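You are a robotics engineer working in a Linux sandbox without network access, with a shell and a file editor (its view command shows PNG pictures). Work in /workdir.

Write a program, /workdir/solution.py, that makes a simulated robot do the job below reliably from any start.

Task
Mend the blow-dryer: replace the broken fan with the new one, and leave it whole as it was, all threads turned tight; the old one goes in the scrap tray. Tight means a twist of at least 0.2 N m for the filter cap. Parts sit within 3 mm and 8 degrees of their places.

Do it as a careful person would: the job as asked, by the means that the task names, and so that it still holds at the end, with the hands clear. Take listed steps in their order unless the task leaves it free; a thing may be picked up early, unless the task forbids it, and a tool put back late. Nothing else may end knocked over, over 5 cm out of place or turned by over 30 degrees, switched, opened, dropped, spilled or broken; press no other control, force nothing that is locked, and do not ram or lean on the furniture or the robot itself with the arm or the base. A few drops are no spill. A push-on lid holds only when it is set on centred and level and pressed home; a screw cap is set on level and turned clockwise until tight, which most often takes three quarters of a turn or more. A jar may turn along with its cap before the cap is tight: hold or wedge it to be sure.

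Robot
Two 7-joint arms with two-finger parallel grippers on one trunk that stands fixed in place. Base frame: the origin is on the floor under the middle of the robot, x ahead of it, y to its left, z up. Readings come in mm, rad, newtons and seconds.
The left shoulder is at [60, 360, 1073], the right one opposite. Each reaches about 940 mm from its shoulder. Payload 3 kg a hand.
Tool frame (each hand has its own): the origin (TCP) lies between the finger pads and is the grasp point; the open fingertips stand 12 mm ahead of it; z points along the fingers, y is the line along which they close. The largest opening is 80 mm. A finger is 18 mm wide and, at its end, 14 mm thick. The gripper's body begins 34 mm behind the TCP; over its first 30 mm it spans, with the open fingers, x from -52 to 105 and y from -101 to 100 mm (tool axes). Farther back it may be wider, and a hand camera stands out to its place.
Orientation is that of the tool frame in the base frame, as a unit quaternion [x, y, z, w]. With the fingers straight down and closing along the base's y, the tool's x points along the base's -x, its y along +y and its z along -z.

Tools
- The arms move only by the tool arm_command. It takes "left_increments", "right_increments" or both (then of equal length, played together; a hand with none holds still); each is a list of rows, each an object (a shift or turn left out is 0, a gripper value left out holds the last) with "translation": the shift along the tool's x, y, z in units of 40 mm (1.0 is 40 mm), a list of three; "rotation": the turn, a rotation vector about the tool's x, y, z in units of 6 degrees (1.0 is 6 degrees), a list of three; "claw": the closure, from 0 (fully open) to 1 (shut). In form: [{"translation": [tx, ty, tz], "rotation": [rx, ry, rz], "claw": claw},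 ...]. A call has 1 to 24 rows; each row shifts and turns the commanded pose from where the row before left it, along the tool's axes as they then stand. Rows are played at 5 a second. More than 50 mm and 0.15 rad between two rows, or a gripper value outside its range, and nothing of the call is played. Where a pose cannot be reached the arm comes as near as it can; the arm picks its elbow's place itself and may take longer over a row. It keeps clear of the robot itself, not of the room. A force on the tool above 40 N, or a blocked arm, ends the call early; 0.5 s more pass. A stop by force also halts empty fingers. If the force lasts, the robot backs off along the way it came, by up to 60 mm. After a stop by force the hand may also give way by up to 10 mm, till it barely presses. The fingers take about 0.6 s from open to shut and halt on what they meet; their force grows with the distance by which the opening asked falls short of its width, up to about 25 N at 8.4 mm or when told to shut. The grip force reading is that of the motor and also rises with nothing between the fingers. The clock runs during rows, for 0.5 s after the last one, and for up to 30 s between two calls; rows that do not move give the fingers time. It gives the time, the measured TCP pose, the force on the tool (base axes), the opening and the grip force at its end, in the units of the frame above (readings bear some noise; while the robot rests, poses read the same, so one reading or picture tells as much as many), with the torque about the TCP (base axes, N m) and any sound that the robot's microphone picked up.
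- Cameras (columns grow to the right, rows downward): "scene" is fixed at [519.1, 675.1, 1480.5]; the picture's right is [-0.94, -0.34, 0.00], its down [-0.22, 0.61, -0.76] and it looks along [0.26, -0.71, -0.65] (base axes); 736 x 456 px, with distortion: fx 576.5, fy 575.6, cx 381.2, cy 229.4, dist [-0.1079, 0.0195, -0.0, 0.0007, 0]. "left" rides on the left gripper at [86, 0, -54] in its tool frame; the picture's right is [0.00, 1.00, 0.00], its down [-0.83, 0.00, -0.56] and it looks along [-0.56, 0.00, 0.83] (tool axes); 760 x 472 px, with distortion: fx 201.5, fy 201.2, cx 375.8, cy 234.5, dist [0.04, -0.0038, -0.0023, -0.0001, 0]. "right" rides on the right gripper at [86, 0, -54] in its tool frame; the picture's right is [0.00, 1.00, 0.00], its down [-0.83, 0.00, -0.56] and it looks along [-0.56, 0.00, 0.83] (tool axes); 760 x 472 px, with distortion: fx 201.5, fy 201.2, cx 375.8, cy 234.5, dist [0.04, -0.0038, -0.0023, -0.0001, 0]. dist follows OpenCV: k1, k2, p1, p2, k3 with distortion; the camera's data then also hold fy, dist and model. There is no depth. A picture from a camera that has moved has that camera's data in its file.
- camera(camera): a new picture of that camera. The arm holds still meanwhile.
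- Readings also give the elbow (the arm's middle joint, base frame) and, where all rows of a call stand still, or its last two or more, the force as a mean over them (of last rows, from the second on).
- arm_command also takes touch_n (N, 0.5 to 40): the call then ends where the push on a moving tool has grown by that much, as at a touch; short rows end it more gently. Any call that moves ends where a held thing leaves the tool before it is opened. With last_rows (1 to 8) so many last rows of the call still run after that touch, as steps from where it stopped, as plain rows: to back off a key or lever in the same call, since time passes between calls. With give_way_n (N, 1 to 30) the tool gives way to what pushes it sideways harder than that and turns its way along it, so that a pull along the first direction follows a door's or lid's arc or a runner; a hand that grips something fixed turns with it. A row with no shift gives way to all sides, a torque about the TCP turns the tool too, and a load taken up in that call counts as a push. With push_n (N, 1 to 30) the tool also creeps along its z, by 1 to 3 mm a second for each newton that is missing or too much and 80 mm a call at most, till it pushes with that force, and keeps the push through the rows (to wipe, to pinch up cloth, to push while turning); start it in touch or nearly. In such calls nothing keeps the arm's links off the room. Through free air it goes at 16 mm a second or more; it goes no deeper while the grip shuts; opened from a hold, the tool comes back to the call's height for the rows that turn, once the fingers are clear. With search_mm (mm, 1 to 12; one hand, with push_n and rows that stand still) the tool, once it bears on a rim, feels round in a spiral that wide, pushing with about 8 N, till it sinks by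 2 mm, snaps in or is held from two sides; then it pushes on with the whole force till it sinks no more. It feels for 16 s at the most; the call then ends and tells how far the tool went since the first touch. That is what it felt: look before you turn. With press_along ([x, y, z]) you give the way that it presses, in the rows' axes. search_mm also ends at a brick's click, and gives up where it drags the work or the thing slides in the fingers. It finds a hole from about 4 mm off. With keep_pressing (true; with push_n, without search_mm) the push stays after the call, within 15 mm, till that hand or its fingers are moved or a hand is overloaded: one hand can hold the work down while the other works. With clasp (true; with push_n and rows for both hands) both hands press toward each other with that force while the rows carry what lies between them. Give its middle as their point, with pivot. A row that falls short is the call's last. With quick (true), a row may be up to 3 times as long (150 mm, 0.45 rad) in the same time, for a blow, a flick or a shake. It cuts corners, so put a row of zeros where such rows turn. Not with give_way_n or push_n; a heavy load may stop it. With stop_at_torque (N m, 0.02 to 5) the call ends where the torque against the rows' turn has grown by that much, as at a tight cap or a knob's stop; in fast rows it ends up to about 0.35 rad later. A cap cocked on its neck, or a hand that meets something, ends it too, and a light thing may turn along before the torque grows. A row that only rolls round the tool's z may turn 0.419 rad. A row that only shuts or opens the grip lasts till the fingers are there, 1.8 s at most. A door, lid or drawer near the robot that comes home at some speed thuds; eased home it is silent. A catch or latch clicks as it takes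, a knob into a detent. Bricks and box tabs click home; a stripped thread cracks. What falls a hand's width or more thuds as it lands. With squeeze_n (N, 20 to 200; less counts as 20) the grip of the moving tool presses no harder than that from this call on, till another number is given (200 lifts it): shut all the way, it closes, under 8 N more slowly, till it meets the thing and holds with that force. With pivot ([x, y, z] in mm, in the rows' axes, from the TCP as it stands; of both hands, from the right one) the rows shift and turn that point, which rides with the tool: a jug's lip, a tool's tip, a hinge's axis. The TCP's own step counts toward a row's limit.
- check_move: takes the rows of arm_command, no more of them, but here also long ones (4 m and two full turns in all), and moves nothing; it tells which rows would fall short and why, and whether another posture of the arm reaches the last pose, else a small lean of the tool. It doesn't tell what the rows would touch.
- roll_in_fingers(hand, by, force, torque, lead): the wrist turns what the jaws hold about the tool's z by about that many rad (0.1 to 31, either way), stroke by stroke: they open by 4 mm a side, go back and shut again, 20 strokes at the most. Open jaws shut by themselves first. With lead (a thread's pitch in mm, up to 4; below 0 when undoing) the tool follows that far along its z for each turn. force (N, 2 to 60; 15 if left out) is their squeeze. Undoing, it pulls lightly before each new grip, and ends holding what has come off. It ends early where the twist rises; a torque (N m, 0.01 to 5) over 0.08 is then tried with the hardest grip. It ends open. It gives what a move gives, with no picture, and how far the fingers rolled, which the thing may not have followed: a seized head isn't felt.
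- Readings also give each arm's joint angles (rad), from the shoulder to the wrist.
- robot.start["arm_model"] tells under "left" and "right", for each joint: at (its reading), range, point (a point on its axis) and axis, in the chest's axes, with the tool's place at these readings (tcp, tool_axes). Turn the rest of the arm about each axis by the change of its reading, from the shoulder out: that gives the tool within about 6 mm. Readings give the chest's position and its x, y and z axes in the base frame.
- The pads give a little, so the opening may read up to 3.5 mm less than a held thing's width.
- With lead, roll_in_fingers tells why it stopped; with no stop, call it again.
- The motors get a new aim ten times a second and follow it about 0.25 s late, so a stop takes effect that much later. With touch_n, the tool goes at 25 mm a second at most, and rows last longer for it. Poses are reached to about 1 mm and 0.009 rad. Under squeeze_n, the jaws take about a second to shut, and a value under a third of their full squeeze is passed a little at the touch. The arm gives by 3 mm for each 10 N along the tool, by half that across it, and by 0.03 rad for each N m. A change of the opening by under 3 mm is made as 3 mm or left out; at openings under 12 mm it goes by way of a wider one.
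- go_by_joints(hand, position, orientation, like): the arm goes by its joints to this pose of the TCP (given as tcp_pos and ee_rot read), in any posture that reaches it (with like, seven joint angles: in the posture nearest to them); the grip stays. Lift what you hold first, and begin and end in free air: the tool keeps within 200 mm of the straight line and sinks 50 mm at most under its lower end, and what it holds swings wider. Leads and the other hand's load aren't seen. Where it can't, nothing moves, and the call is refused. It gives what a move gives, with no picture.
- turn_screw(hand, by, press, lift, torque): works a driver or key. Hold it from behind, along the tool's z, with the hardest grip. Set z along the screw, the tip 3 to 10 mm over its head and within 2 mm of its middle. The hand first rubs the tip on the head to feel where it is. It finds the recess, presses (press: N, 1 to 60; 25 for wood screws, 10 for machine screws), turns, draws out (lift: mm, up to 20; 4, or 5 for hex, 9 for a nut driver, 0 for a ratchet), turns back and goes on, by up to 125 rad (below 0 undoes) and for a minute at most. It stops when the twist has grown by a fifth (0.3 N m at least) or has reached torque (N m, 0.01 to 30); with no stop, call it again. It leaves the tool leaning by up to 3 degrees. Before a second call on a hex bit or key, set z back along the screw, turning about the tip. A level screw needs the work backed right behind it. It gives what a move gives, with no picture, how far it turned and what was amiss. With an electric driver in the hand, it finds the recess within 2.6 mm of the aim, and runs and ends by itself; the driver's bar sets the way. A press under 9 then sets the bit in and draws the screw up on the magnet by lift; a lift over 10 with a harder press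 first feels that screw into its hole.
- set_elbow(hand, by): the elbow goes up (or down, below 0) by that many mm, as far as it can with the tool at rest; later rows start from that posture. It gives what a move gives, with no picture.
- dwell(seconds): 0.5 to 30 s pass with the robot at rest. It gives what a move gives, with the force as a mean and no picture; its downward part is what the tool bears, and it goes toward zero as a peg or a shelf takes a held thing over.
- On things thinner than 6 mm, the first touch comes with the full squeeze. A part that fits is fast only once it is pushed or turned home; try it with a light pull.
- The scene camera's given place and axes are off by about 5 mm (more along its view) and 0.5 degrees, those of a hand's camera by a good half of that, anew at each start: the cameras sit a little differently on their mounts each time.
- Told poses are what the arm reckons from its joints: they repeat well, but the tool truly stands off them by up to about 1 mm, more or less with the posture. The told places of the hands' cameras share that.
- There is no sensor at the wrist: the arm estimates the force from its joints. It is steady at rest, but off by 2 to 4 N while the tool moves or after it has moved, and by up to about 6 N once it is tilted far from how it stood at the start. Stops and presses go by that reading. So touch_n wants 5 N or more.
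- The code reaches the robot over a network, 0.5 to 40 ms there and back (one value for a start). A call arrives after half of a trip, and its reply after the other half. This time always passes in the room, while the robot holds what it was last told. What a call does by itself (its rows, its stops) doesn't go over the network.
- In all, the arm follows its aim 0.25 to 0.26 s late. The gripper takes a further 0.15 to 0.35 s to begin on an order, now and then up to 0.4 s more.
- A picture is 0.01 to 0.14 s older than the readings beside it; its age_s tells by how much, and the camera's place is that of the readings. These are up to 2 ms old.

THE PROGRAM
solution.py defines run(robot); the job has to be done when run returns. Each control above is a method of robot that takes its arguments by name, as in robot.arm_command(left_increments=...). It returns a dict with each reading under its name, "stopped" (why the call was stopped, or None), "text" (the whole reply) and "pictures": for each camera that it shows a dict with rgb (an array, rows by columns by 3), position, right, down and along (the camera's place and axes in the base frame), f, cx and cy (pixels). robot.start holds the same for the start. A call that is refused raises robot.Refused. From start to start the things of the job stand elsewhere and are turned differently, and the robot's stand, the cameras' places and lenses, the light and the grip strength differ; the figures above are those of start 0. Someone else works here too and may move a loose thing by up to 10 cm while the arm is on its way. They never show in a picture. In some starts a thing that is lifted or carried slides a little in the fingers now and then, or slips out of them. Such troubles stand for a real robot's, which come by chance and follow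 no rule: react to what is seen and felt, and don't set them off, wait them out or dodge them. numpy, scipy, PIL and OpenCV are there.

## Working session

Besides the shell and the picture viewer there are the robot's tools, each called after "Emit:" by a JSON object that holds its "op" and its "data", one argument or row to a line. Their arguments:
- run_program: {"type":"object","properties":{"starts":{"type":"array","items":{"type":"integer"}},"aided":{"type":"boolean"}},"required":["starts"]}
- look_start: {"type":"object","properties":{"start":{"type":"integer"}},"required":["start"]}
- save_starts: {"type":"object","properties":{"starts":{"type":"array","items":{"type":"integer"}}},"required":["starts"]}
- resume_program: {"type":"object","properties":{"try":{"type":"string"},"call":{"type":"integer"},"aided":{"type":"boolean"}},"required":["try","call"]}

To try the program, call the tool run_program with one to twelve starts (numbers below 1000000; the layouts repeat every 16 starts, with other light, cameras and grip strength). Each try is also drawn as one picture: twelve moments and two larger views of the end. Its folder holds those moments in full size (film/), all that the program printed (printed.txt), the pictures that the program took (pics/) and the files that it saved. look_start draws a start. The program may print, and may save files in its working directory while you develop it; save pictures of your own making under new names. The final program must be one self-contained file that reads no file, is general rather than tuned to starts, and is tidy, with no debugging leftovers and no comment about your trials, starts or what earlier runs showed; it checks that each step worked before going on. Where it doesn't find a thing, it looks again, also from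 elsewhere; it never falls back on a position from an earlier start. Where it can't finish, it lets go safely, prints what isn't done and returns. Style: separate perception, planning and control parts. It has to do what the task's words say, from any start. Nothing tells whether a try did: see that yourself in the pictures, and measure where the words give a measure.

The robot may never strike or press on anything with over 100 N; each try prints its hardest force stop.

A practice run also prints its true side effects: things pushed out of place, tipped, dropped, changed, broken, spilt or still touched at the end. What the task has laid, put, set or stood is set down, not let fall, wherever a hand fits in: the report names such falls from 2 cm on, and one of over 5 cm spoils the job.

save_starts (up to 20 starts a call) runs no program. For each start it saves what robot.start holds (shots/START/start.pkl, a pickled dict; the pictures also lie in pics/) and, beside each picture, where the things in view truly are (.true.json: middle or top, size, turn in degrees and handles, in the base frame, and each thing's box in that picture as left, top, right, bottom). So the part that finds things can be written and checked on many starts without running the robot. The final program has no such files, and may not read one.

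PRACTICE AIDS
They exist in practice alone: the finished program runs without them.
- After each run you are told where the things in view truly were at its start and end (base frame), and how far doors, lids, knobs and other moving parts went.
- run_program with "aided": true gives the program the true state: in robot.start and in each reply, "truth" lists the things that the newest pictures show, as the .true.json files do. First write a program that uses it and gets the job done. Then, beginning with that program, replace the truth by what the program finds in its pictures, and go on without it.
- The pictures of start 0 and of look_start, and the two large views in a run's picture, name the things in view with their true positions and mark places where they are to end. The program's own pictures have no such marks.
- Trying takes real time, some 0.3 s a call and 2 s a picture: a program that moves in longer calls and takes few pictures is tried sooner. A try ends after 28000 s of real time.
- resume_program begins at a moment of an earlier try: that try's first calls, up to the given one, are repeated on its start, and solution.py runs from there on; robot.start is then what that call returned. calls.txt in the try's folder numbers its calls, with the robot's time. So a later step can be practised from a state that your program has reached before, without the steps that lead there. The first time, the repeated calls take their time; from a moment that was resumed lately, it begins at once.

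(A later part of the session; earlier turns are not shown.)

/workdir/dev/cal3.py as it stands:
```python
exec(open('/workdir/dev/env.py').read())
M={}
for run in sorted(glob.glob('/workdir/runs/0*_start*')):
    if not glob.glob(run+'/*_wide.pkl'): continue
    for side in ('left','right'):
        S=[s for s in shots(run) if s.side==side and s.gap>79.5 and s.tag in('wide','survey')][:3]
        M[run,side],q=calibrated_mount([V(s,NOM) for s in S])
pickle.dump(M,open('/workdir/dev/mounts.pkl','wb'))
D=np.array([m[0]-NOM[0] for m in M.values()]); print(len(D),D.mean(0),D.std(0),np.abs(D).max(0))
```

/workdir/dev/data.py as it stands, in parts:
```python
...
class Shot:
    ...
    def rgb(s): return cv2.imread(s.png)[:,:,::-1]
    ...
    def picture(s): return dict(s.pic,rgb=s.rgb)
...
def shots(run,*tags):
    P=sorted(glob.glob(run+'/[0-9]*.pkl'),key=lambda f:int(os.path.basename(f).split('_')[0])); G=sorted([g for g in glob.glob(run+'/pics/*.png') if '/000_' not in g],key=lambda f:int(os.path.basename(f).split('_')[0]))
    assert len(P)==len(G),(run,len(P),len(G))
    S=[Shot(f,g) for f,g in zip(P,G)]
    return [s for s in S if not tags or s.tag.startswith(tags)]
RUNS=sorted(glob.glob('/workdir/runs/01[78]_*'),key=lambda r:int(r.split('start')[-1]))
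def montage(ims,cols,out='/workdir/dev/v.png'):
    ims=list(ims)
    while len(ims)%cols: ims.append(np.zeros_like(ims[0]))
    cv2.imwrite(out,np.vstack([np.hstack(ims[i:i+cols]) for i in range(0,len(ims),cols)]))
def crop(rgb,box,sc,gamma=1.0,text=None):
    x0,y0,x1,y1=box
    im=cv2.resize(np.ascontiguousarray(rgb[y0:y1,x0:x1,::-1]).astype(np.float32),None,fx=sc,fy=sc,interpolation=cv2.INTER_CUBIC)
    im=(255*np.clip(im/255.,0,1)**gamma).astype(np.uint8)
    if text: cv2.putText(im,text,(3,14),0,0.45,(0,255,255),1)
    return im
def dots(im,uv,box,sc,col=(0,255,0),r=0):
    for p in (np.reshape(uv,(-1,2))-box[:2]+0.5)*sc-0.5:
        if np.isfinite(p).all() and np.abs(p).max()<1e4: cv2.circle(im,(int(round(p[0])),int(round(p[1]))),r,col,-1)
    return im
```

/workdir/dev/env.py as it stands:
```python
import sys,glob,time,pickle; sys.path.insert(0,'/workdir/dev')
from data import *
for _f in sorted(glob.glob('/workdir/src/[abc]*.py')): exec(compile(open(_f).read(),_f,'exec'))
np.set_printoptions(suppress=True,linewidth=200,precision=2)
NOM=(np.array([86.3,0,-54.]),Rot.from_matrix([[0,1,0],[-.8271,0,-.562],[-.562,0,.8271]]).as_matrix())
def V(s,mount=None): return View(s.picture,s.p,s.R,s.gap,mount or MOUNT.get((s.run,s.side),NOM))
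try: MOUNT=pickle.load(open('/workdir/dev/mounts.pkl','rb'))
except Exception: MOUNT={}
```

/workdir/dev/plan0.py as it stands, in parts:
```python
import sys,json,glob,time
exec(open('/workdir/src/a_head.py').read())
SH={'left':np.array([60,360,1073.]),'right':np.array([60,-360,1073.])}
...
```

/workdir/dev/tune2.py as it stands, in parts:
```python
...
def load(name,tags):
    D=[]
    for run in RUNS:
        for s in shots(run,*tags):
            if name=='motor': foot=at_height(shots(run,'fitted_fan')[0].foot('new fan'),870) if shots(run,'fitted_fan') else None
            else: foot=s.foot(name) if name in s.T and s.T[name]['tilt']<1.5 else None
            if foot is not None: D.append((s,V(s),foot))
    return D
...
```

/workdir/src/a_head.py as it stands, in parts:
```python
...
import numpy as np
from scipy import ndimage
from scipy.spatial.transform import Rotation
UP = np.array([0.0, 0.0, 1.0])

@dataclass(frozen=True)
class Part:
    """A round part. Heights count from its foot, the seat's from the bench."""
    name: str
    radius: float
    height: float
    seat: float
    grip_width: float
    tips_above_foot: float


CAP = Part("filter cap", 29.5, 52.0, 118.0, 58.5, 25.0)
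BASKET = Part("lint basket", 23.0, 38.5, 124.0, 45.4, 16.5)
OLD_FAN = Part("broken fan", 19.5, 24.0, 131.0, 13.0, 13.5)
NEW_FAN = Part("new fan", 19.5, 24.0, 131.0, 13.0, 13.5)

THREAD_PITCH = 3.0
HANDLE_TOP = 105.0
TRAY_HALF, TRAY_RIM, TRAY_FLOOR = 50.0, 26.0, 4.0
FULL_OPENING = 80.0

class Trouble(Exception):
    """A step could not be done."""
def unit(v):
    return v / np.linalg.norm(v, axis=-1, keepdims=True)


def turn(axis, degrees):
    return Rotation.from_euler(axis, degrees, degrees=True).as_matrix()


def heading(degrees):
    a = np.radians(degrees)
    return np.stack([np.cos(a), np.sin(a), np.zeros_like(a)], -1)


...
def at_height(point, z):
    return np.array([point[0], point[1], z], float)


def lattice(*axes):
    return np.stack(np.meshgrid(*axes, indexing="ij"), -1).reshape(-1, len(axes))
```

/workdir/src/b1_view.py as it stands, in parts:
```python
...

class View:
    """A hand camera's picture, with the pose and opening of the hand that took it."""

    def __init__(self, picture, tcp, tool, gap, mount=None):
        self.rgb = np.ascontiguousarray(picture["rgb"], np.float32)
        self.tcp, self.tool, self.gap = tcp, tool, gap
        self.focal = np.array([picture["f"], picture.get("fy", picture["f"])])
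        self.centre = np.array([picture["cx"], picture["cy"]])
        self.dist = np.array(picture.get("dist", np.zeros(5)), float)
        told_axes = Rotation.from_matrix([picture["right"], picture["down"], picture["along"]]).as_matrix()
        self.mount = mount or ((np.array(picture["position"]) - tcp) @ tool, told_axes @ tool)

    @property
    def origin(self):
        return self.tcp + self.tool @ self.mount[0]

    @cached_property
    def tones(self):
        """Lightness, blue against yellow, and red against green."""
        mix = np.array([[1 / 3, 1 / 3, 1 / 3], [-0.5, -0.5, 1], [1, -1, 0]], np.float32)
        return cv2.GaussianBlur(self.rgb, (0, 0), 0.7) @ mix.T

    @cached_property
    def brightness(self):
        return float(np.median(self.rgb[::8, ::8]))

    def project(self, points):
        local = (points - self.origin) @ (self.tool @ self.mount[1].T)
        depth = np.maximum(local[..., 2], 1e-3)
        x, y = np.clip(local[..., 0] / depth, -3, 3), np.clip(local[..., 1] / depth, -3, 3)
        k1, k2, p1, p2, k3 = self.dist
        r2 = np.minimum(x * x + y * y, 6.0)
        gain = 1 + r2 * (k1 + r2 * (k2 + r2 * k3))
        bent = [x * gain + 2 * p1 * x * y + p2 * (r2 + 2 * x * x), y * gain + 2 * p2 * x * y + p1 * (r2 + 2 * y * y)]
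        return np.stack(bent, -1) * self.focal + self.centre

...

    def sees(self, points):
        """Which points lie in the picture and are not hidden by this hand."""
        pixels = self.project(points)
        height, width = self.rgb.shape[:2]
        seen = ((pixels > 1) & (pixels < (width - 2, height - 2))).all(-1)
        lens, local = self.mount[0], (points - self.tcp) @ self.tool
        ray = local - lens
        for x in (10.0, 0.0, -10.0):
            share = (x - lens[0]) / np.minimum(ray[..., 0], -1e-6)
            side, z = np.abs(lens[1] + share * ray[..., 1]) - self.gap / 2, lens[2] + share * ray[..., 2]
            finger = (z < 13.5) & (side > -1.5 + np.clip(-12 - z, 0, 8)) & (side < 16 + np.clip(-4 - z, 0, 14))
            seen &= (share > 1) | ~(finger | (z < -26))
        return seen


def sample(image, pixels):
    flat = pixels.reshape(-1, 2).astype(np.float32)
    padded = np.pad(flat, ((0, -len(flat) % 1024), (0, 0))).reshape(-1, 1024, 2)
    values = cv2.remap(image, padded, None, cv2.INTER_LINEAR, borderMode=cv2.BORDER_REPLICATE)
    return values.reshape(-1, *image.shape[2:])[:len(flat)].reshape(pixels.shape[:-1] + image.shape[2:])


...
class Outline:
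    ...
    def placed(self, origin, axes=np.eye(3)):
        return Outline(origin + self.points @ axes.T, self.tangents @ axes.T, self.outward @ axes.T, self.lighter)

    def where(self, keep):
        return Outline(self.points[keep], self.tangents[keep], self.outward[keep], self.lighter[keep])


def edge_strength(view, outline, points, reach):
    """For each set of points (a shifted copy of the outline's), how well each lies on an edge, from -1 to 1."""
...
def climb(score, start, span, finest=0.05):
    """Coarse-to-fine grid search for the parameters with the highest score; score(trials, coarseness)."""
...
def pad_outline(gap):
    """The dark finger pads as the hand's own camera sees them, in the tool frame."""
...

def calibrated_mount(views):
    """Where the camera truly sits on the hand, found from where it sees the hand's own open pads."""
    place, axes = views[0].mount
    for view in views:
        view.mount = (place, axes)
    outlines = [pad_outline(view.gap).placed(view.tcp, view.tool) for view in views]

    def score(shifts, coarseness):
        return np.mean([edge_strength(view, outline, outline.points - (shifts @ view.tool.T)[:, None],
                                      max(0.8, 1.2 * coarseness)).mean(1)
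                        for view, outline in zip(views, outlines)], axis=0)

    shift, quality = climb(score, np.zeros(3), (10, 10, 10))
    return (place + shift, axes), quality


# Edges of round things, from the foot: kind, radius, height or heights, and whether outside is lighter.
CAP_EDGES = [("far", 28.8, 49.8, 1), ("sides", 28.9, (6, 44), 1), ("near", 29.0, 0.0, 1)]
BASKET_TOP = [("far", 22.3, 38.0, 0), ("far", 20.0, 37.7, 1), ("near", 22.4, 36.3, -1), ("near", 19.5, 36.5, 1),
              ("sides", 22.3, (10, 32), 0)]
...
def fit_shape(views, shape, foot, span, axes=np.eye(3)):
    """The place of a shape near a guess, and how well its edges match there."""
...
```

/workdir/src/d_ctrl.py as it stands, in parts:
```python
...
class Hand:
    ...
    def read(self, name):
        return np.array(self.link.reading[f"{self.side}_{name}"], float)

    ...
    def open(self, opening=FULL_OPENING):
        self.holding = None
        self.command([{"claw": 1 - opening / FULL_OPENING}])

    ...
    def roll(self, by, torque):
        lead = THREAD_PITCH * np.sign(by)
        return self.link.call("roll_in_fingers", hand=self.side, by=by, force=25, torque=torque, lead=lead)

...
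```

View /workdir/dev/v.png

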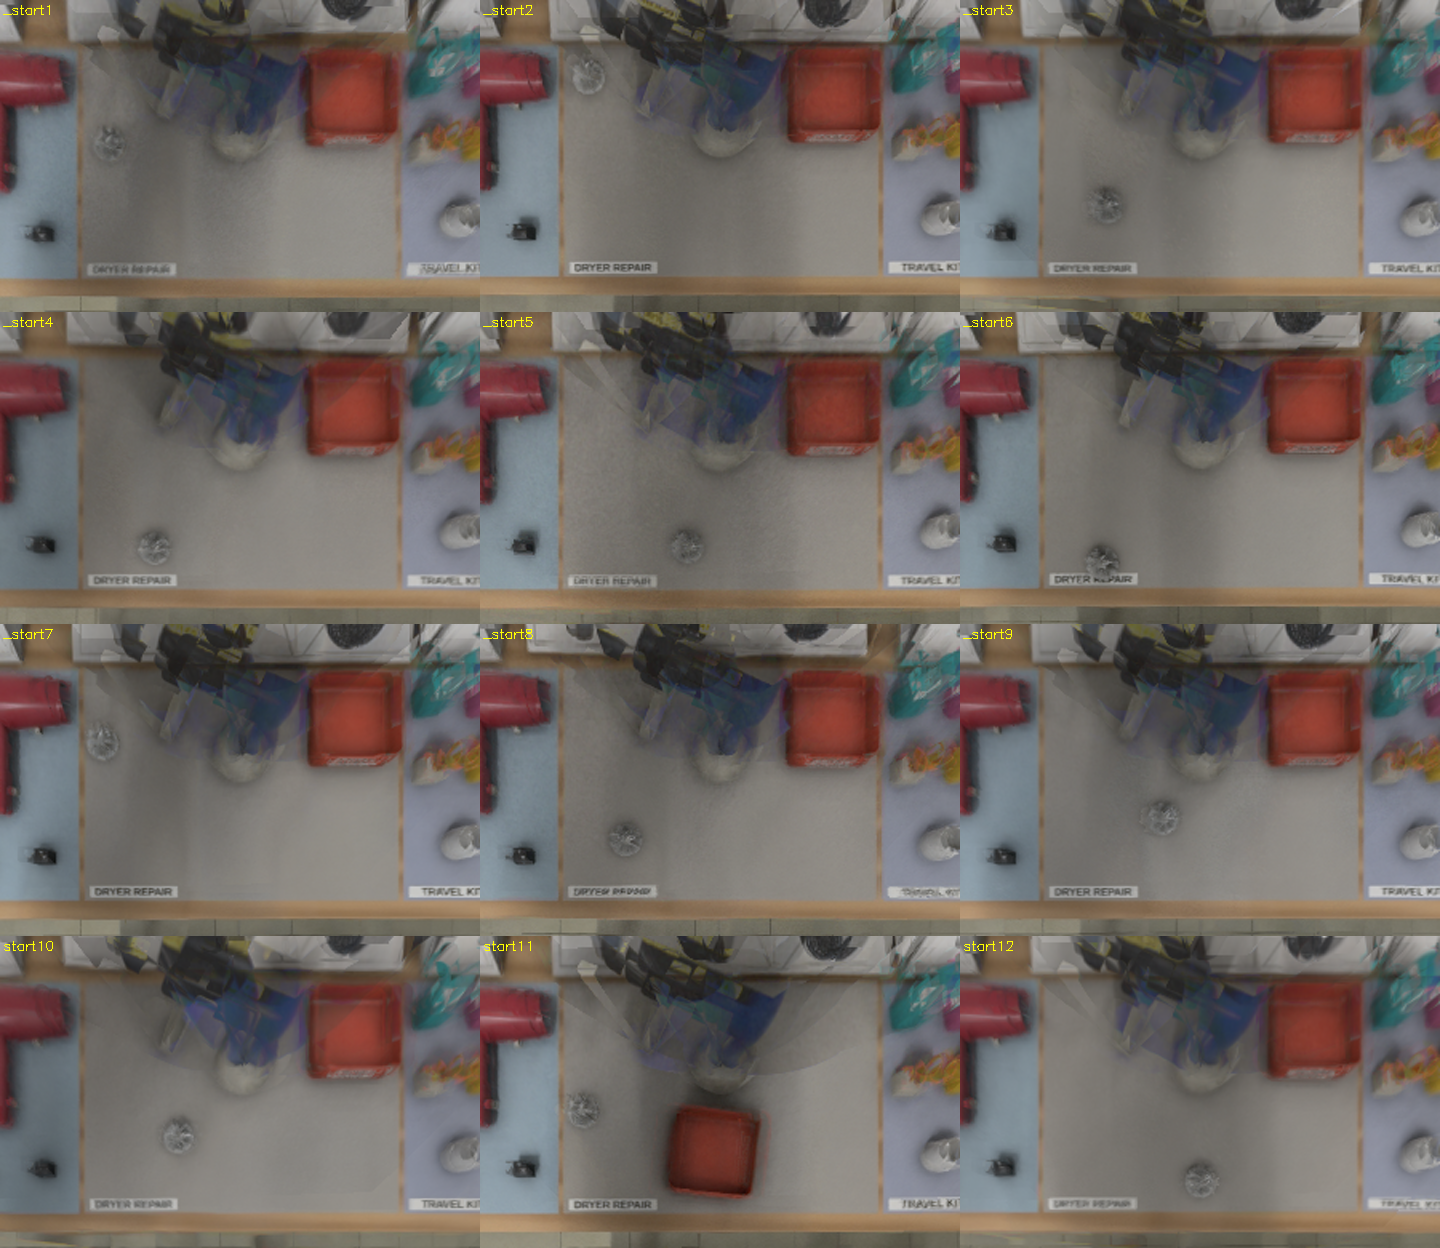

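```bash
cd /workdir && python3 - <<'EOF'
s=open('src/b1_view.py').read()
s=s.replace('''class View:
    """A hand camera's picture, with the pose and opening of the hand that took it."""

    def __init__(self, picture, tcp, tool, gap, mount=None):
        self.rgb = np.ascontiguousarray(picture["rgb"], np.float32)
        self.tcp, self.tool, self.gap = tcp, tool, gap
''','''@dataclass(frozen=True)
class Mount:
    """A hand camera's place and axes in the tool frame, and the gains that take out its colour cast."""
    place: np.ndarray
    axes: np.ndarray
    gains: np.ndarray


class View:
    """A hand camera's picture, with the pose and opening of the hand that took it."""

    def __init__(self, picture, tcp, tool, gap, mount=None):
        told_axes = Rotation.from_matrix([picture["right"], picture["down"], picture["along"]]).as_matrix()
        self.mount = mount or Mount((np.array(picture["position"]) - tcp) @ tool, told_axes @ tool, np.ones(3))
        self.rgb = np.ascontiguousarray(picture["rgb"] * self.mount.gains, np.float32)
        self.tcp, self.tool, self.gap = tcp, tool, gap
''')
s=s.replace('''        told_axes = Rotation.from_matrix([picture["right"], picture["down"], picture["along"]]).as_matrix()
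        self.mount = mount or ((np.array(picture["position"]) - tcp) @ tool, told_axes @ tool)
''','')
s=s.replace('self.mount[0]','self.mount.place').replace('self.mount[1]','self.mount.axes')
s=s.replace('''    @cached_property
    def brightness(self):''','''    @cached_property
    def colours(self):
        """Lightness against the whole picture's, and the logarithms of blue over red and green over both."""
        smooth = cv2.GaussianBlur(self.rgb, (0, 0), 1.0)
        red, green, blue = np.moveaxis(np.log(smooth + 4), -1, 0)
        return np.dstack([smooth.mean(-1) / self.brightness, blue - red, green - (red + blue) / 2])

    @cached_property
    def brightness(self):''')
s=s.replace('''    def sees(self, points):
        """Which points lie in the picture and are not hidden by this hand."""''','''    def colours_at(self, points):
        return np.moveaxis(sample(self.colours, self.project(points)), -1, 0)

    def sees(self, points, balls=()):
        """Which points lie in the picture and are hidden neither by this hand nor by a (centre, radius) ball."""''')
s=s.replace('''            seen &= (share > 1) | ~(finger | (z < -26))
        return seen
''','''            seen &= (share > 1) | ~(finger | (z < -26))
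        length = np.linalg.norm(ray, axis=-1)
        for centre, radius in balls:
            to_ball = (centre - self.origin) @ self.tool
            along = ray @ to_ball / length
            seen &= (along > length) | (to_ball @ to_ball - along ** 2 > radius ** 2)
        return seen
''')
a=s.index('def calibrated_mount'); b=s.index('# Edges of round things')
s=s[:a]+'''def calibrated_mount(views):
    """Where the camera truly sits, from where it sees the hand's open pads, and its cast, from the white body."""
    outlines = [pad_outline(view.gap).placed(view.tcp, view.tool) for view in views]

    def score(shifts, coarseness):
        return np.mean([edge_strength(view, outline, outline.points - (shifts @ view.tool.T)[:, None],
                                      max(0.8, 1.2 * coarseness)).mean(1)
                        for view, outline in zip(views, outlines)], axis=0)

    shift, quality = climb(score, np.zeros(3), (10, 10, 10))
    if quality < 0.25:
        raise Trouble("a hand camera does not show the fingers clearly")
    body = lattice((20.0,), np.arange(-40, 41, 4.0), (-44, -42, -40))
    white = np.median(np.vstack([sample(view.rgb, view.project(view.tcp + body @ view.tool.T)) for view in views]), 0)
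    told = views[0].mount
    return Mount(told.place + shift, told.axes, white.mean() / white)


'''+s[b:]
open('src/b1_view.py','w').write(s)
s=open('dev/env.py').read()
s=s.replace("NOM=(np.array([86.3,0,-54.]),Rot.from_matrix([[0,1,0],[-.8271,0,-.562],[-.562,0,.8271]]).as_matrix())","NOM=Mount(np.array([86.3,0,-54.]),Rot.from_matrix([[0,1,0],[-.8271,0,-.562],[-.562,0,.8271]]).as_matrix(),np.ones(3))")
s=s.replace("try: MOUNT=pickle.load(open('/workdir/dev/mounts.pkl','rb'))","try: MOUNT={k:Mount(*m) for k,m in pickle.load(open('/workdir/dev/mounts.pkl','rb')).items()}")
open('dev/env.py','w').write(s)
open('dev/cal3.py','w').write('''exec(open('/workdir/dev/env.py').read())
M={}
for run in sorted(glob.glob('/workdir/runs/0*_start*')):
    if not glob.glob(run+'/*_wide.pkl'): continue
    for side in ('left','right'):
        S=[s for s in shots(run) if s.side==side and s.gap>79.5 and s.tag in('wide','survey')][:2]
        m=calibrated_mount([V(s,NOM) for s in S]); M[run,side]=(m.place,m.axes,m.gains)
        m1=calibrated_mount([V(s,NOM) for s in S[:1]])
        if len(sys.argv)>1: print(m.place-NOM.place,m1.place-m.place,m.gains)
pickle.dump(M,open('/workdir/dev/mounts.pkl','wb'))
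D=np.array([m[0]-NOM.place for m in M.values()]); print(len(D),D.mean(0),D.std(0),np.abs(D).max(0))
''')
EOF
python3 dev/cal3.py v; python3 - <<'EOF'
exec(open('/workdir/dev/env.py').read())
s=shots(RUNS[0],'wide')[0]; v=V(s)
print(v.project(v.tcp+lattice((20.0,), (-40,40.), (-44, -42, -40))@v.tool.T))
EOF
```

```text
[-2.47 -1.29  3.52] [-0.05 -0.02  0.  ] [0.95 0.97 1.09]
[-4.29 -1.02  3.71] [0.09 0.   0.04] [0.95 0.98 1.08]
[-2.21 -4.01  3.47] [-0.05  0.05 -0.03] [0.96 0.98 1.06]
[ 0.23 -0.58  2.86] [ 0.   -0.05 -0.05] [1.04 0.97 0.99]
[ 0.65 -0.32 -0.58] [-0.11  0.    0.04] [0.94 0.97 1.11]
[-2.68 -0.23  2.42] [ 0.04  0.   -0.  ] [0.94 0.99 1.08]
[-2.53 -0.76  0.05] [-0.04  0.03  0.03] [0.98 0.98 1.05]
[-1.39  0.78  2.96] [0.07 0.01 0.  ] [0.98 0.97 1.05]
[ 1.29  1.72 -4.38] [-0.11  0.    0.  ] [0.95 0.98 1.08]
[ 1.38 -0.42  1.08] [0.   0.02 0.  ] [1.01 0.96 1.03]
[ 0.29 -2.37 -2.41] [-0.08  0.05  0.05] [0.95 0.97 1.08]
[ 3.43 -0.08 -4.92] [ 0.13  0.03 -0.08] [0.98 0.98 1.04]
[-4.86 -0.94  4.72] [ 0.02 -0.03 -0.01] [0.95 0.97 1.09]
[-0.21  0.   -0.73] [0.07 0.05 0.04] [0.96 0.98 1.06]
[-0.58  2.18 -4.58] [-0.09 -0.03  0.02] [0.93 0.97 1.11]
[-1.67  1.62 -1.74] [-0.1   0.    0.05] [0.95 0.97 1.1 ]
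[-1.74  1.04 -3.67] [ 0.07  0.05 -0.04] [0.95 0.98 1.08]
[ 4.41  2.1  -5.5 ] [ 0.11 -0.01 -0.02] [0.97 0.97 1.06]
[ 1.53 -0.03 -0.05] [-0.12 -0.02  0.  ] [0.94 0.97 1.1 ]
[-2.88  1.75  2.47] [ 0.12  0.05 -0.04] [0.99 0.97 1.05]
[0.8  0.05 6.39] [-0.03  0.03  0.03] [0.9  0.98 1.16]
[-1.47 -1.29  0.34] [0.1 0.  0. ] [0.95 0.97 1.1 ]
[ 0.72 -0.86  0.94] [ 0.02  0.   -0.02] [0.94 0.98 1.1 ]
[-1.67  3.11  3.33] [-0.05  0.05  0.  ] [1.   0.97 1.03]
[-5.71 -1.83  5.18] [-0.07  0.03 -0.04] [0.94 0.97 1.1 ]
[-2.5  -1.57  5.74] [ 0.09  0.   -0.02] [0.97 0.97 1.07]
26 [-0.93 -0.13  0.79] [2.35 1.56 3.42] [5.71 4.01 6.39]
[[174.01 489.26]
 [182.73 472.72]
 [190.75 457.52]
 [591.44 489.75]
 [582.13 473.18]
 [573.57 457.95]]
```

```bash
cd /workdir && python3 - <<'EOF'
s=open('src/b1_view.py').read()
a=s.index('def calibrated_mount'); b=s.index('# Edges of round things')
s=s[:a]+'''def calibrated_mount(view):
    """Where the camera truly sits, from where it sees the hand's open pads, and its cast, from the white body."""
    outline = pad_outline(view.gap).placed(view.tcp, view.tool)

    def score(shifts, coarseness):
        points = outline.points - (shifts @ view.tool.T)[:, None]
        return edge_strength(view, outline, points, max(0.8, 1.2 * coarseness)).mean(1)

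    shift, quality = climb(score, np.zeros(3), (10, 10, 10))
    third = view.rgb.shape[1] // 3
    white = np.median(view.rgb[-40:-8, third:-third], axis=(0, 1))
    return Mount(view.mount.place + shift, view.mount.axes, white.mean() / white) if quality > 0.25 else None


'''+s[b:]
open('src/b1_view.py','w').write(s)
open('dev/cal3.py','w').write('''exec(open('/workdir/dev/env.py').read())
M={}
for run in sorted(glob.glob('/workdir/runs/0*_start*')):
    if not glob.glob(run+'/*_wide.pkl'): continue
    for side in ('left','right'):
        S=[s for s in shots(run) if s.side==side and s.gap>79.5 and s.tag in('wide',)][:1]
        m=calibrated_mount(V(S[0],NOM)); M[run,side]=(m.place,m.axes,m.gains)
pickle.dump(M,open('/workdir/dev/mounts.pkl','wb'))
D=np.array([m[0]-NOM.place for m in M.values()]); print(len(D),D.mean(0),D.std(0),np.abs(D).max(0))
''')
EOF
python3 dev/cal3.py
cat > src/b2_survey.py <<'EOF'


def ramp(values, low, high):
    return np.clip((values - low) / (high - low), 0, 1)


def blueness(light, blue, green):
    return ramp(blue, 0.35, 0.6) * ramp(light, 0.9, 0.7)


def darkness(light, blue, green):
    return ramp(light, 0.45, 0.3) * ramp(np.abs(blue), 0.5, 0.3)


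def redness(light, blue, green):
    return ramp(-blue, 0.5, 0.8) * ramp(-green, 0.08, 0.2)


def yellowness(light, blue, green):
    return ramp(-blue, 0.3, 0.7) * ramp(green, 0.08, 0.25)


def vividness(light, blue, green):
    return ramp(np.hypot(blue, 1.5 * green), 0.3, 0.45)


def average_seen(views, points, measure, balls=(), least=1):
    """The mean of a colour measure over the views that see each point; nan where too few do."""
    seen = np.array([view.sees(points, balls) for view in views])
    values = np.array([measure(*view.colours_at(points)) for view in views])
    return np.where(seen.sum(0) >= least, (values * seen).sum(0) / np.maximum(seen.sum(0), 1), np.nan)


def find_dryer(views):
    """The foot of the axis of a blue barrel under a dark cap, or None."""
    def match(view, feet):
        toward = np.degrees(np.arctan2(*(view.origin - feet)[:, 1::-1].T))
        facing = heading(toward[:, None] + (-50, 0, 50))
        barrel = feet[:, None] + np.hstack([33 * facing + z * UP for z in (80, 100)])
        cap = feet[:, None] + np.hstack([29 * facing + z * UP for z in (128, 160)] + [170 * UP - 18 * facing])
        seen = view.sees(feet + 100 * UP)
        return seen * blueness(*view.colours_at(barrel)).mean(1) * darkness(*view.colours_at(cap)).mean(1)

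    feet = lattice(np.arange(400, 950, 7.0), np.arange(-500, 501, 7.0), np.arange(660, 821, 10.0))
    feet = feet[sum(blueness(*view.colours_at(feet + 90 * UP)) > 0.5 for view in views) >= 2]
    scores = np.sort([match(view, feet) for view in views], axis=0)[-2:].prod(0)
    if scores.max(initial=0) < 0.3:
        return None
    foot, quality = fit_shape(views, CAP_EDGES, feet[np.argmax(scores)] + CAP.seat * UP, (12, 12, 12))
    return foot - CAP.seat * UP if quality > 0.2 else None


def find_handle(views, axis):
    """The heading of the dark handle with its yellow label, or None."""
    headings = np.arange(0, 360, 0.5)
    body = dryer_balls(Scene(axis, 0.0))[:BODY_BALLS]

    def along(distances, measure):
        points = axis + HANDLE_TOP * UP + heading(headings)[:, None] * np.array(distances)[:, None]
        return np.nan_to_num(average_seen(views, points, measure, body)).mean(1)

    score = along(np.arange(64, 92, 3), yellowness) * along((44, 50, 106, 114, 122), darkness)
    score = ndimage.gaussian_filter1d(score, 4, mode="wrap")
    return float(headings[np.argmax(score)]) if score.max() > 0.15 else None


BODY_BALLS = 7


def dryer_balls(scene):
    """Balls that cover the dryer, for telling what it hides: first the body, then the handle and its fork."""
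    top = CAP.seat + 30 if CAP in scene.fitted else CAP.seat + 15
    along = heading(scene.handle)
    return ([(scene.axis + z * UP, 37.0) for z in np.linspace(5, top, BODY_BALLS)]
            + [(scene.axis + u * along + 90 * UP, 21.0) for u in range(45, 126, 16)]
            + [(scene.axis + 91 * along + z * UP, 27.0) for z in (10, 35, 60, 80)])


class Floor:
    """A square grid on the bench round the dryer."""

    def __init__(self, axis, spacing=2.0):
        self.spacing = spacing
        xs, ys = np.arange(-280, 201, spacing), np.arange(-380, 381, spacing)
        self.points = axis + lattice(xs, ys, [0.0]).reshape(len(xs), len(ys), 3)


def find_tray(views, scene):
    """The middle of the red square tray's foot and its yaw, or None."""
    floor = Floor(scene.axis)
    red = average_seen(views, floor.points + TRAY_RIM / 2 * UP, redness, dryer_balls(scene))
    evidence = np.nan_to_num(2 * red - 1).astype(np.float32)
    offsets = lattice(np.arange(-45, 46), np.arange(-45, 46), [0]) * floor.spacing
    best = (0.55, None)
    for yaw in range(-45, 45, 2):
        out = np.abs(offsets @ turn("z", yaw)).max(1).reshape(91, 91) - TRAY_HALF
        inside, around = out < 0, (out > 0) & (out < 14)
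        kernel = (inside / inside.sum() - around / around.sum()).astype(np.float32) / 2
        match = cv2.filter2D(evidence, -1, kernel, borderType=cv2.BORDER_CONSTANT)
        if match.max() > best[0]:
            best = (match.max(), (floor.points.reshape(-1, 3)[np.argmax(match)], float(yaw)))
    return best[1]


def find_mat(views, scene):
    """The corners of the grey mat that the dryer stands on, and the spots of it that are bare."""
    floor = Floor(scene.axis)
    balls = dryer_balls(scene)

    def greyness(light, blue, green):
        return ramp(blue, 0.08, 0.03) * ramp(blue, -0.33, -0.24) * ramp(np.abs(green), 0.1, 0.06) * (light > 0.4)

    def roughness(light, blue, green):
        light = np.log(light + 0.05)
        return np.abs(cv2.GaussianBlur(light, (0, 0), 0.8) - cv2.GaussianBlur(light, (0, 0), 3.0))

    grey = np.nan_to_num(average_seen(views, floor.points, greyness, balls)) > 0.6
    grey = ndimage.binary_opening(grey & (scene.backdrop.distance(floor.points) > 4), np.ones((5, 5)))
    labels, _ = ndimage.label(grey)
    close = labels[grey & (np.linalg.norm(floor.points - scene.axis, axis=-1) < 110)]
    if not close.size:
        return None
    mat = labels == np.bincount(close).argmax()
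    corners = cv2.boxPoints(cv2.minAreaRect(floor.points[mat][:, :2].astype(np.float32)))
    bare = mat & (np.nan_to_num(average_seen(views, floor.points, roughness, balls), nan=1) < 0.04)
    room = ndimage.distance_transform_edt(ndimage.binary_closing(bare)) * floor.spacing
    return corners, floor.points[::5, ::5][room[::5, ::5] > CAP.radius + 6]


def find_backdrop(views, scene):
    """The leaning sheet behind the dryer: the plane on which the views agree best, or None."""
    balls = dryer_balls(scene)
    ys, zs = np.arange(-170, 191, 4.0), np.arange(8, 130, 3.0)
    y, z = np.meshgrid(ys, zs, indexing="ij")

    def sheet(foot, slope, skew):
        return scene.axis + np.stack([foot + slope * z + skew * y, y, z], -1)

    def agreement(foot, slope, skew, blur):
        points = sheet(foot, slope, skew)
        details, seen = [], np.array([view.sees(points, balls) for view in views])
        for view in views:
            light = np.log(view.colours_at(points)[0] + 0.2)
            details.append(cv2.GaussianBlur(light, (0, 0), blur) - cv2.GaussianBlur(light, (0, 0), 4 * blur))
        details = np.clip(details, -0.2, 0.2) * seen
        own = (details ** 2).sum(0)
        return (details.sum(0) ** 2 - own).sum() / max((own * (seen.sum(0) - 1)).sum(), 1e-6)

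    start = max(lattice(np.arange(70, 260, 9.0), (0.3, 0.5, 0.7, 0.9), (0.0,)), key=lambda p: agreement(*p, 1.5))
    best = optimize.minimize(lambda p: -agreement(*p, 0.7), start, method="Nelder-Mead", options={
        "initial_simplex": start + np.diag([0, 5, 0.1, 0.02])[:, 1:], "xatol": 0.05, "fatol": 0.002, "maxfev": 150})
    foot, slope, skew = best.x
    return Plane(scene.axis + (foot, 0, 0), unit(np.array([-1, skew, slope]))) if -best.fun > 0.25 else None


def find_clutter(views, scene):
    """Points on what stands round the mat: the sheet, the hull of coloured things, and a layer for low ones."""
    ground = Floor(scene.axis, 6.0).points.reshape(-1, 3)
    ground = ground[scene.inside_mat(ground) < -4]
    voxels = (ground[:, None] + np.arange(LOW_CLUTTER, 170, 6.0)[:, None] * UP).reshape(-1, 3)
    voxels = voxels[scene.backdrop.distance(voxels) > 12]
    solid = average_seen(views, voxels, lambda *c: np.maximum(vividness(*c), darkness(*c)), dryer_balls(scene), 3)
    sheet = scene.axis + lattice([0.0], np.arange(-400, 401, 6.0), np.arange(0, 261, 6.0))
    sheet[:, 0] -= scene.backdrop.distance(sheet) / scene.backdrop.normal[0]
    layer = ground[scene.backdrop.distance(ground + LOW_CLUTTER * UP) > 0] + LOW_CLUTTER * UP
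    return np.vstack([sheet, voxels[np.nan_to_num(solid) > 0.7]]), layer
EOF
python3 - <<'EOF'
s=open('/workdir/src/a_head.py').read()
s=s.replace('from scipy import ndimage','from scipy import ndimage, optimize').replace('FULL_OPENING = 80.0','LOW_CLUTTER = 42.0\nFULL_OPENING = 80.0')
open('/workdir/src/a_head.py','w').write(s)
open('/workdir/src/b0_scene.py','w').write('''

@dataclass(frozen=True)
class Plane:
    point: np.ndarray
    normal: np.ndarray

    def distance(self, points):
        return (points - self.point) @ self.normal


@dataclass
class Scene:
    """What is known of the bench. Places are those of a thing's foot."""
    axis: np.ndarray
    handle: float
    tray: np.ndarray = None
    tray_yaw: float = 0.0
    backdrop: Plane = None
    mat: np.ndarray = None
    bare_spots: np.ndarray = None
    clutter: np.ndarray = None
    low_clutter: np.ndarray = None
    lying: dict = field(default_factory=dict)
    fitted: list = field(default_factory=lambda: [OLD_FAN, BASKET, CAP])

    @property
    def bench(self):
        return self.axis[2]

    def seat(self, part):
        return self.axis + part.seat * UP

    def inside_mat(self, points):
        """How far points lie inside the mat's border; below zero they are outside."""
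        middles = (self.mat + np.roll(self.mat, 1, axis=0)) / 2
        inward = unit(self.mat.mean(0) - middles)
        return (points[..., :2] @ inward.T - (middles * inward).sum(1)).min(-1)
''')
EOF
cat > dev/sv1.py <<'EOF'
exec(open('/workdir/dev/env.py').read())
ims=[]; OUT={}
for run in RUNS:
    c=at_height(shots(run,'seated_cap')[0].foot('filter cap'),740); T=[time.time()]
    W=[V(s) for s in shots(run,'wide')]; A=W+[V(s) for s in shots(run,'survey')]
    axis=find_dryer(W); T.append(time.time())
    a2=fit_shape(A,CAP_EDGES,axis+CAP.seat*UP,(5,5,5))[0]-CAP.seat*UP
    h=find_handle(A,a2); sc=Scene(a2,h); T.append(time.time())
    sc.tray,sc.tray_yaw=find_tray(A,sc); T.append(time.time())
    sc.backdrop=find_backdrop(A,sc); T.append(time.time())
    sc.mat,sc.bare_spots=find_mat(A,sc); T.append(time.time())
    sc.clutter,sc.low_clutter=find_clutter(A,sc); T.append(time.time())
    t=next(s.tray for s in shots(run,'wide','survey') if s.tray); n=sc.backdrop.normal
    print(run[-7:],'axis',axis-c,a2-c,'h',h,'tray',(sc.tray-t['top'])[:2],sc.tray_yaw,t['yaw'],'back %.1f %.2f %.3f'%((sc.backdrop.point-c)[0],-n[2]/n[0],-n[1]/n[0]),'mat',(sc.mat-c[:2]).min(0).round(),(sc.mat-c[:2]).max(0).round(),len(sc.bare_spots),np.diff(T).round(1))
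    OUT[run]=sc.__dict__|{'backdrop':(sc.backdrop.point,sc.backdrop.normal)}
    xs=np.arange(160,-230,-2.); ys=np.arange(380,-380,-2.)
    P=(c+lattice(xs,ys,[0])).reshape(len(xs),len(ys),3)
    st=[np.where(v.sees(P,dryer_balls(sc))[...,None],sample(v.rgb,v.project(P))/v.brightness*110,np.nan) for v in A]
    im=crop(np.clip(np.nan_to_num(np.nanmedian(st,0)),0,255),(0,0,len(ys),len(xs)),1.4,0.85,run[-7:])
    px=lambda Q:np.c_[(380-(Q[:,1]-c[1]))/2,(160-(Q[:,0]-c[0]))/2]
    dots(im,px(sc.bare_spots),np.zeros(4),1.4,(0,255,0),1)
    cl=sc.clutter[sc.backdrop.distance(sc.clutter)>5]; cl=cl[np.argsort(cl[:,2])]
    for z in np.unique(cl[:,2]): dots(im,px(cl[cl[:,2]==z]),np.zeros(4),1.4,[int(k) for k in cv2.applyColorMap(np.uint8([[(z-740-40)*2]]),cv2.COLORMAP_JET)[0,0]],2)
    cv2.polylines(im,[(px(sc.mat)*1.4).astype(np.int32)],True,(255,0,255)); ims.append(im)
montage(ims[:12],3); pickle.dump(OUT,open('/workdir/dev/scenes.pkl','wb'))
EOF
python3 -W ignore dev/sv1.py
```

```text
26 [-0.93 -0.11  0.79] [2.35 1.56 3.42] [5.78 3.96 6.42]Traceback (most recent call last):
  File "/workdir/dev/sv1.py", line 7, in <module>
    a2=fit_shape(A,CAP_EDGES,axis+CAP.seat*UP,(5,5,5))[0]-CAP.seat*UP
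                             ~~~~^~~~~~~~~~~~
TypeError: unsupported operand type(s) for +: 'NoneType' and 'float'
```

View /workdir/dev/v.png

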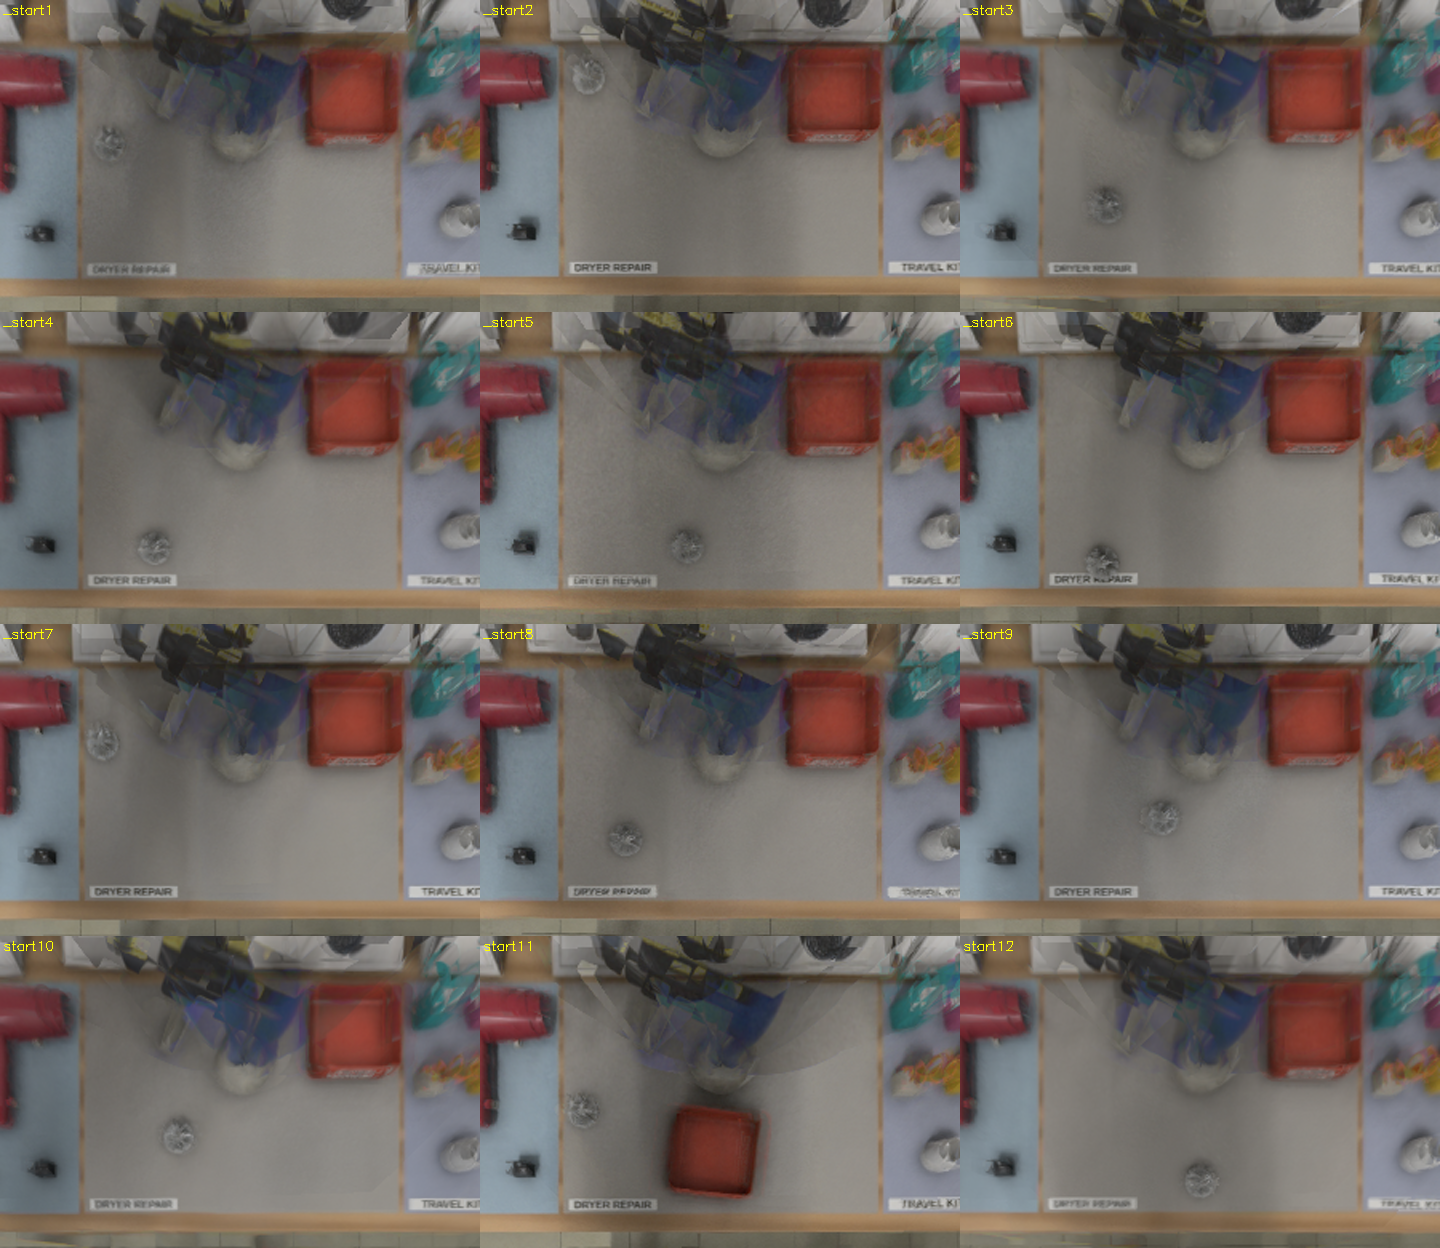

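```bash
cd /workdir && python3 - <<'EOF'
s=open('src/b2_survey.py').read()
s=s.replace('''    feet = feet[sum(blueness(*view.colours_at(feet + 90 * UP)) > 0.5 for view in views) >= 2]
''','''    facing_sides = [feet + 33 * unit((view.origin - feet) * (1, 1, 0)) + 90 * UP for view in views]
    feet = feet[sum(blueness(*view.colours_at(side)) > 0.5 for view, side in zip(views, facing_sides)) >= 2]
    if not len(feet):
        return None
''').replace('scores.max(initial=0)','scores.max()')
open('src/b2_survey.py','w').write(s)
EOF
python3 -W ignore dev/sv1.py
```

```text
Traceback (most recent call last):
  File "/workdir/dev/sv1.py", line 7, in <module>
    a2=fit_shape(A,CAP_EDGES,axis+CAP.seat*UP,(5,5,5))[0]-CAP.seat*UP
                             ~~~~^~~~~~~~~~~~
TypeError: unsupported operand type(s) for +: 'NoneType' and 'float'
```

View /workdir/dev/v.png

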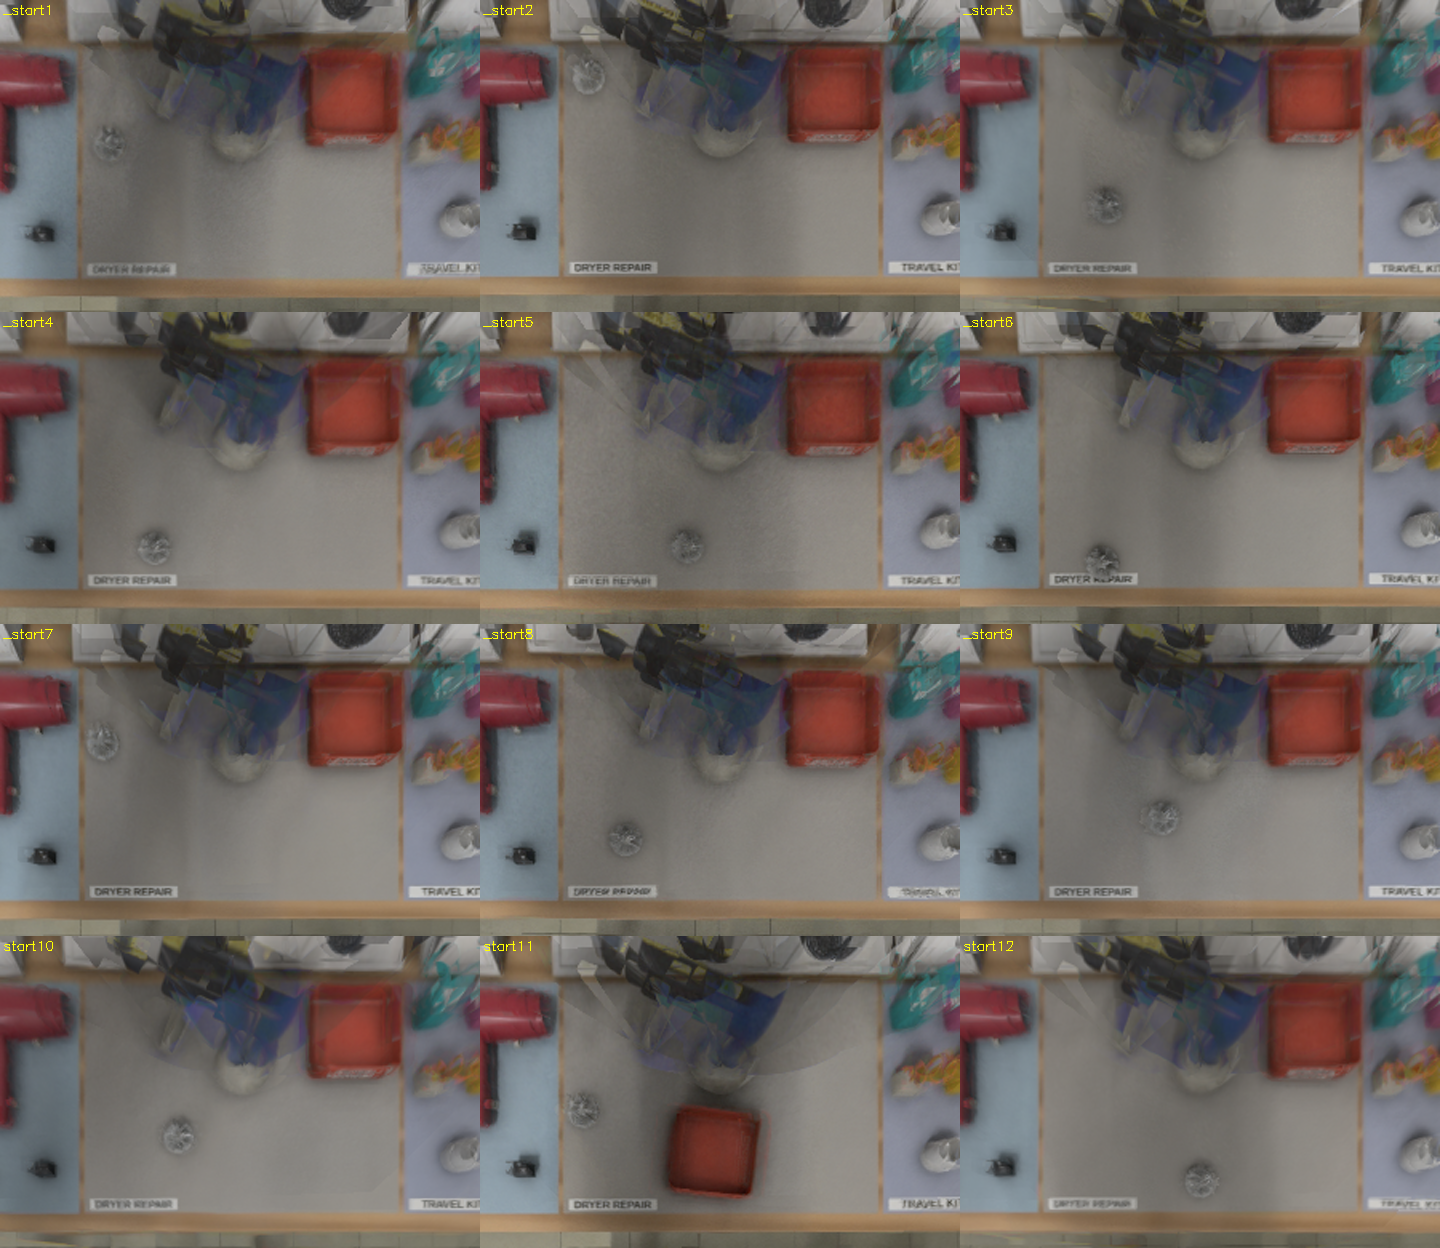

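```bash
cd /workdir && python3 -W ignore - <<'EOF'
exec(open('/workdir/dev/env.py').read())
for run in RUNS[:6]:
    c=at_height(shots(run,'seated_cap')[0].foot('filter cap'),740)
    W=[V(s) for s in shots(run,'wide')]
    for view in W:
        feet=c[None]
        toward = np.degrees(np.arctan2(*(view.origin - feet)[:, 1::-1].T))
        facing = heading(toward[:, None] + (-50, 0, 50))
        barrel = feet[:, None] + np.hstack([33 * facing + z * UP for z in (80, 100)])
        cap = feet[:, None] + np.hstack([29 * facing + z * UP for z in (128, 160)] + [170 * UP - 18 * facing])
        print(view.sees(feet+100*UP),blueness(*view.colours_at(barrel)),darkness(*view.colours_at(cap)))
    print(fit_shape(W,CAP_EDGES,c+CAP.seat*UP,(12,12,12))[1], find_dryer(W))
EOF
```

```text
[ True] [[0.09 1.   0.33 1.   1.   1.  ]] [[1.   1.   1.   1.   1.   1.   0.41 0.52 0.  ]]
[ True] [[0.3  0.58 0.   1.   1.   0.  ]] [[1.   1.   1.   1.   1.   0.93 1.   0.86 1.  ]]
0.3559491251637395 None
[ True] [[0.   1.   0.   0.42 1.   0.87]] [[1. 1. 1. 1. 1. 1. 1. 1. 1.]]
[ True] [[0. 1. 0. 1. 1. 0.]] [[1.   1.   1.   1.   1.   1.   0.9  0.81 0.99]]
0.4212672996916873 [728.53  61.59 739.53]
[ True] [[0.   1.   0.22 0.8  1.   1.  ]] [[1.   1.   1.   0.84 1.   1.   1.   0.   0.  ]]
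[ True] [[0.62 1.   0.   1.   1.   0.  ]] [[1.   1.   1.   1.   1.   0.71 0.95 0.83 1.  ]]
0.44162533126346315 [777.6   10.84 739.58]
[ True] [[0.   1.   0.04 0.25 1.   1.  ]] [[1. 1. 1. 1. 1. 1. 1. 1. 1.]]
[ True] [[0.   0.67 0.   1.   1.   0.  ]] [[1. 1. 1. 1. 1. 1. 1. 1. 1.]]
0.42600247112174405 None
[ True] [[0.   1.   0.   0.78 1.   0.82]] [[1.   1.   1.   1.   1.   1.   0.67 0.98 1.  ]]
[ True] [[1. 1. 0. 1. 1. 0.]] [[1.   1.   0.29 1.   1.   0.   0.26 0.95 1.  ]]
0.4247982932110824 None
[ True] [[0.   1.   0.   0.87 1.   0.92]] [[1. 1. 1. 1. 1. 1. 1. 1. 1.]]
[ True] [[0.   1.   0.   1.   1.   0.38]] [[0.94 1.   1.   1.   1.   1.   1.   1.   1.  ]]
0.4915299696058725 [721.04  18.92 748.07]
```

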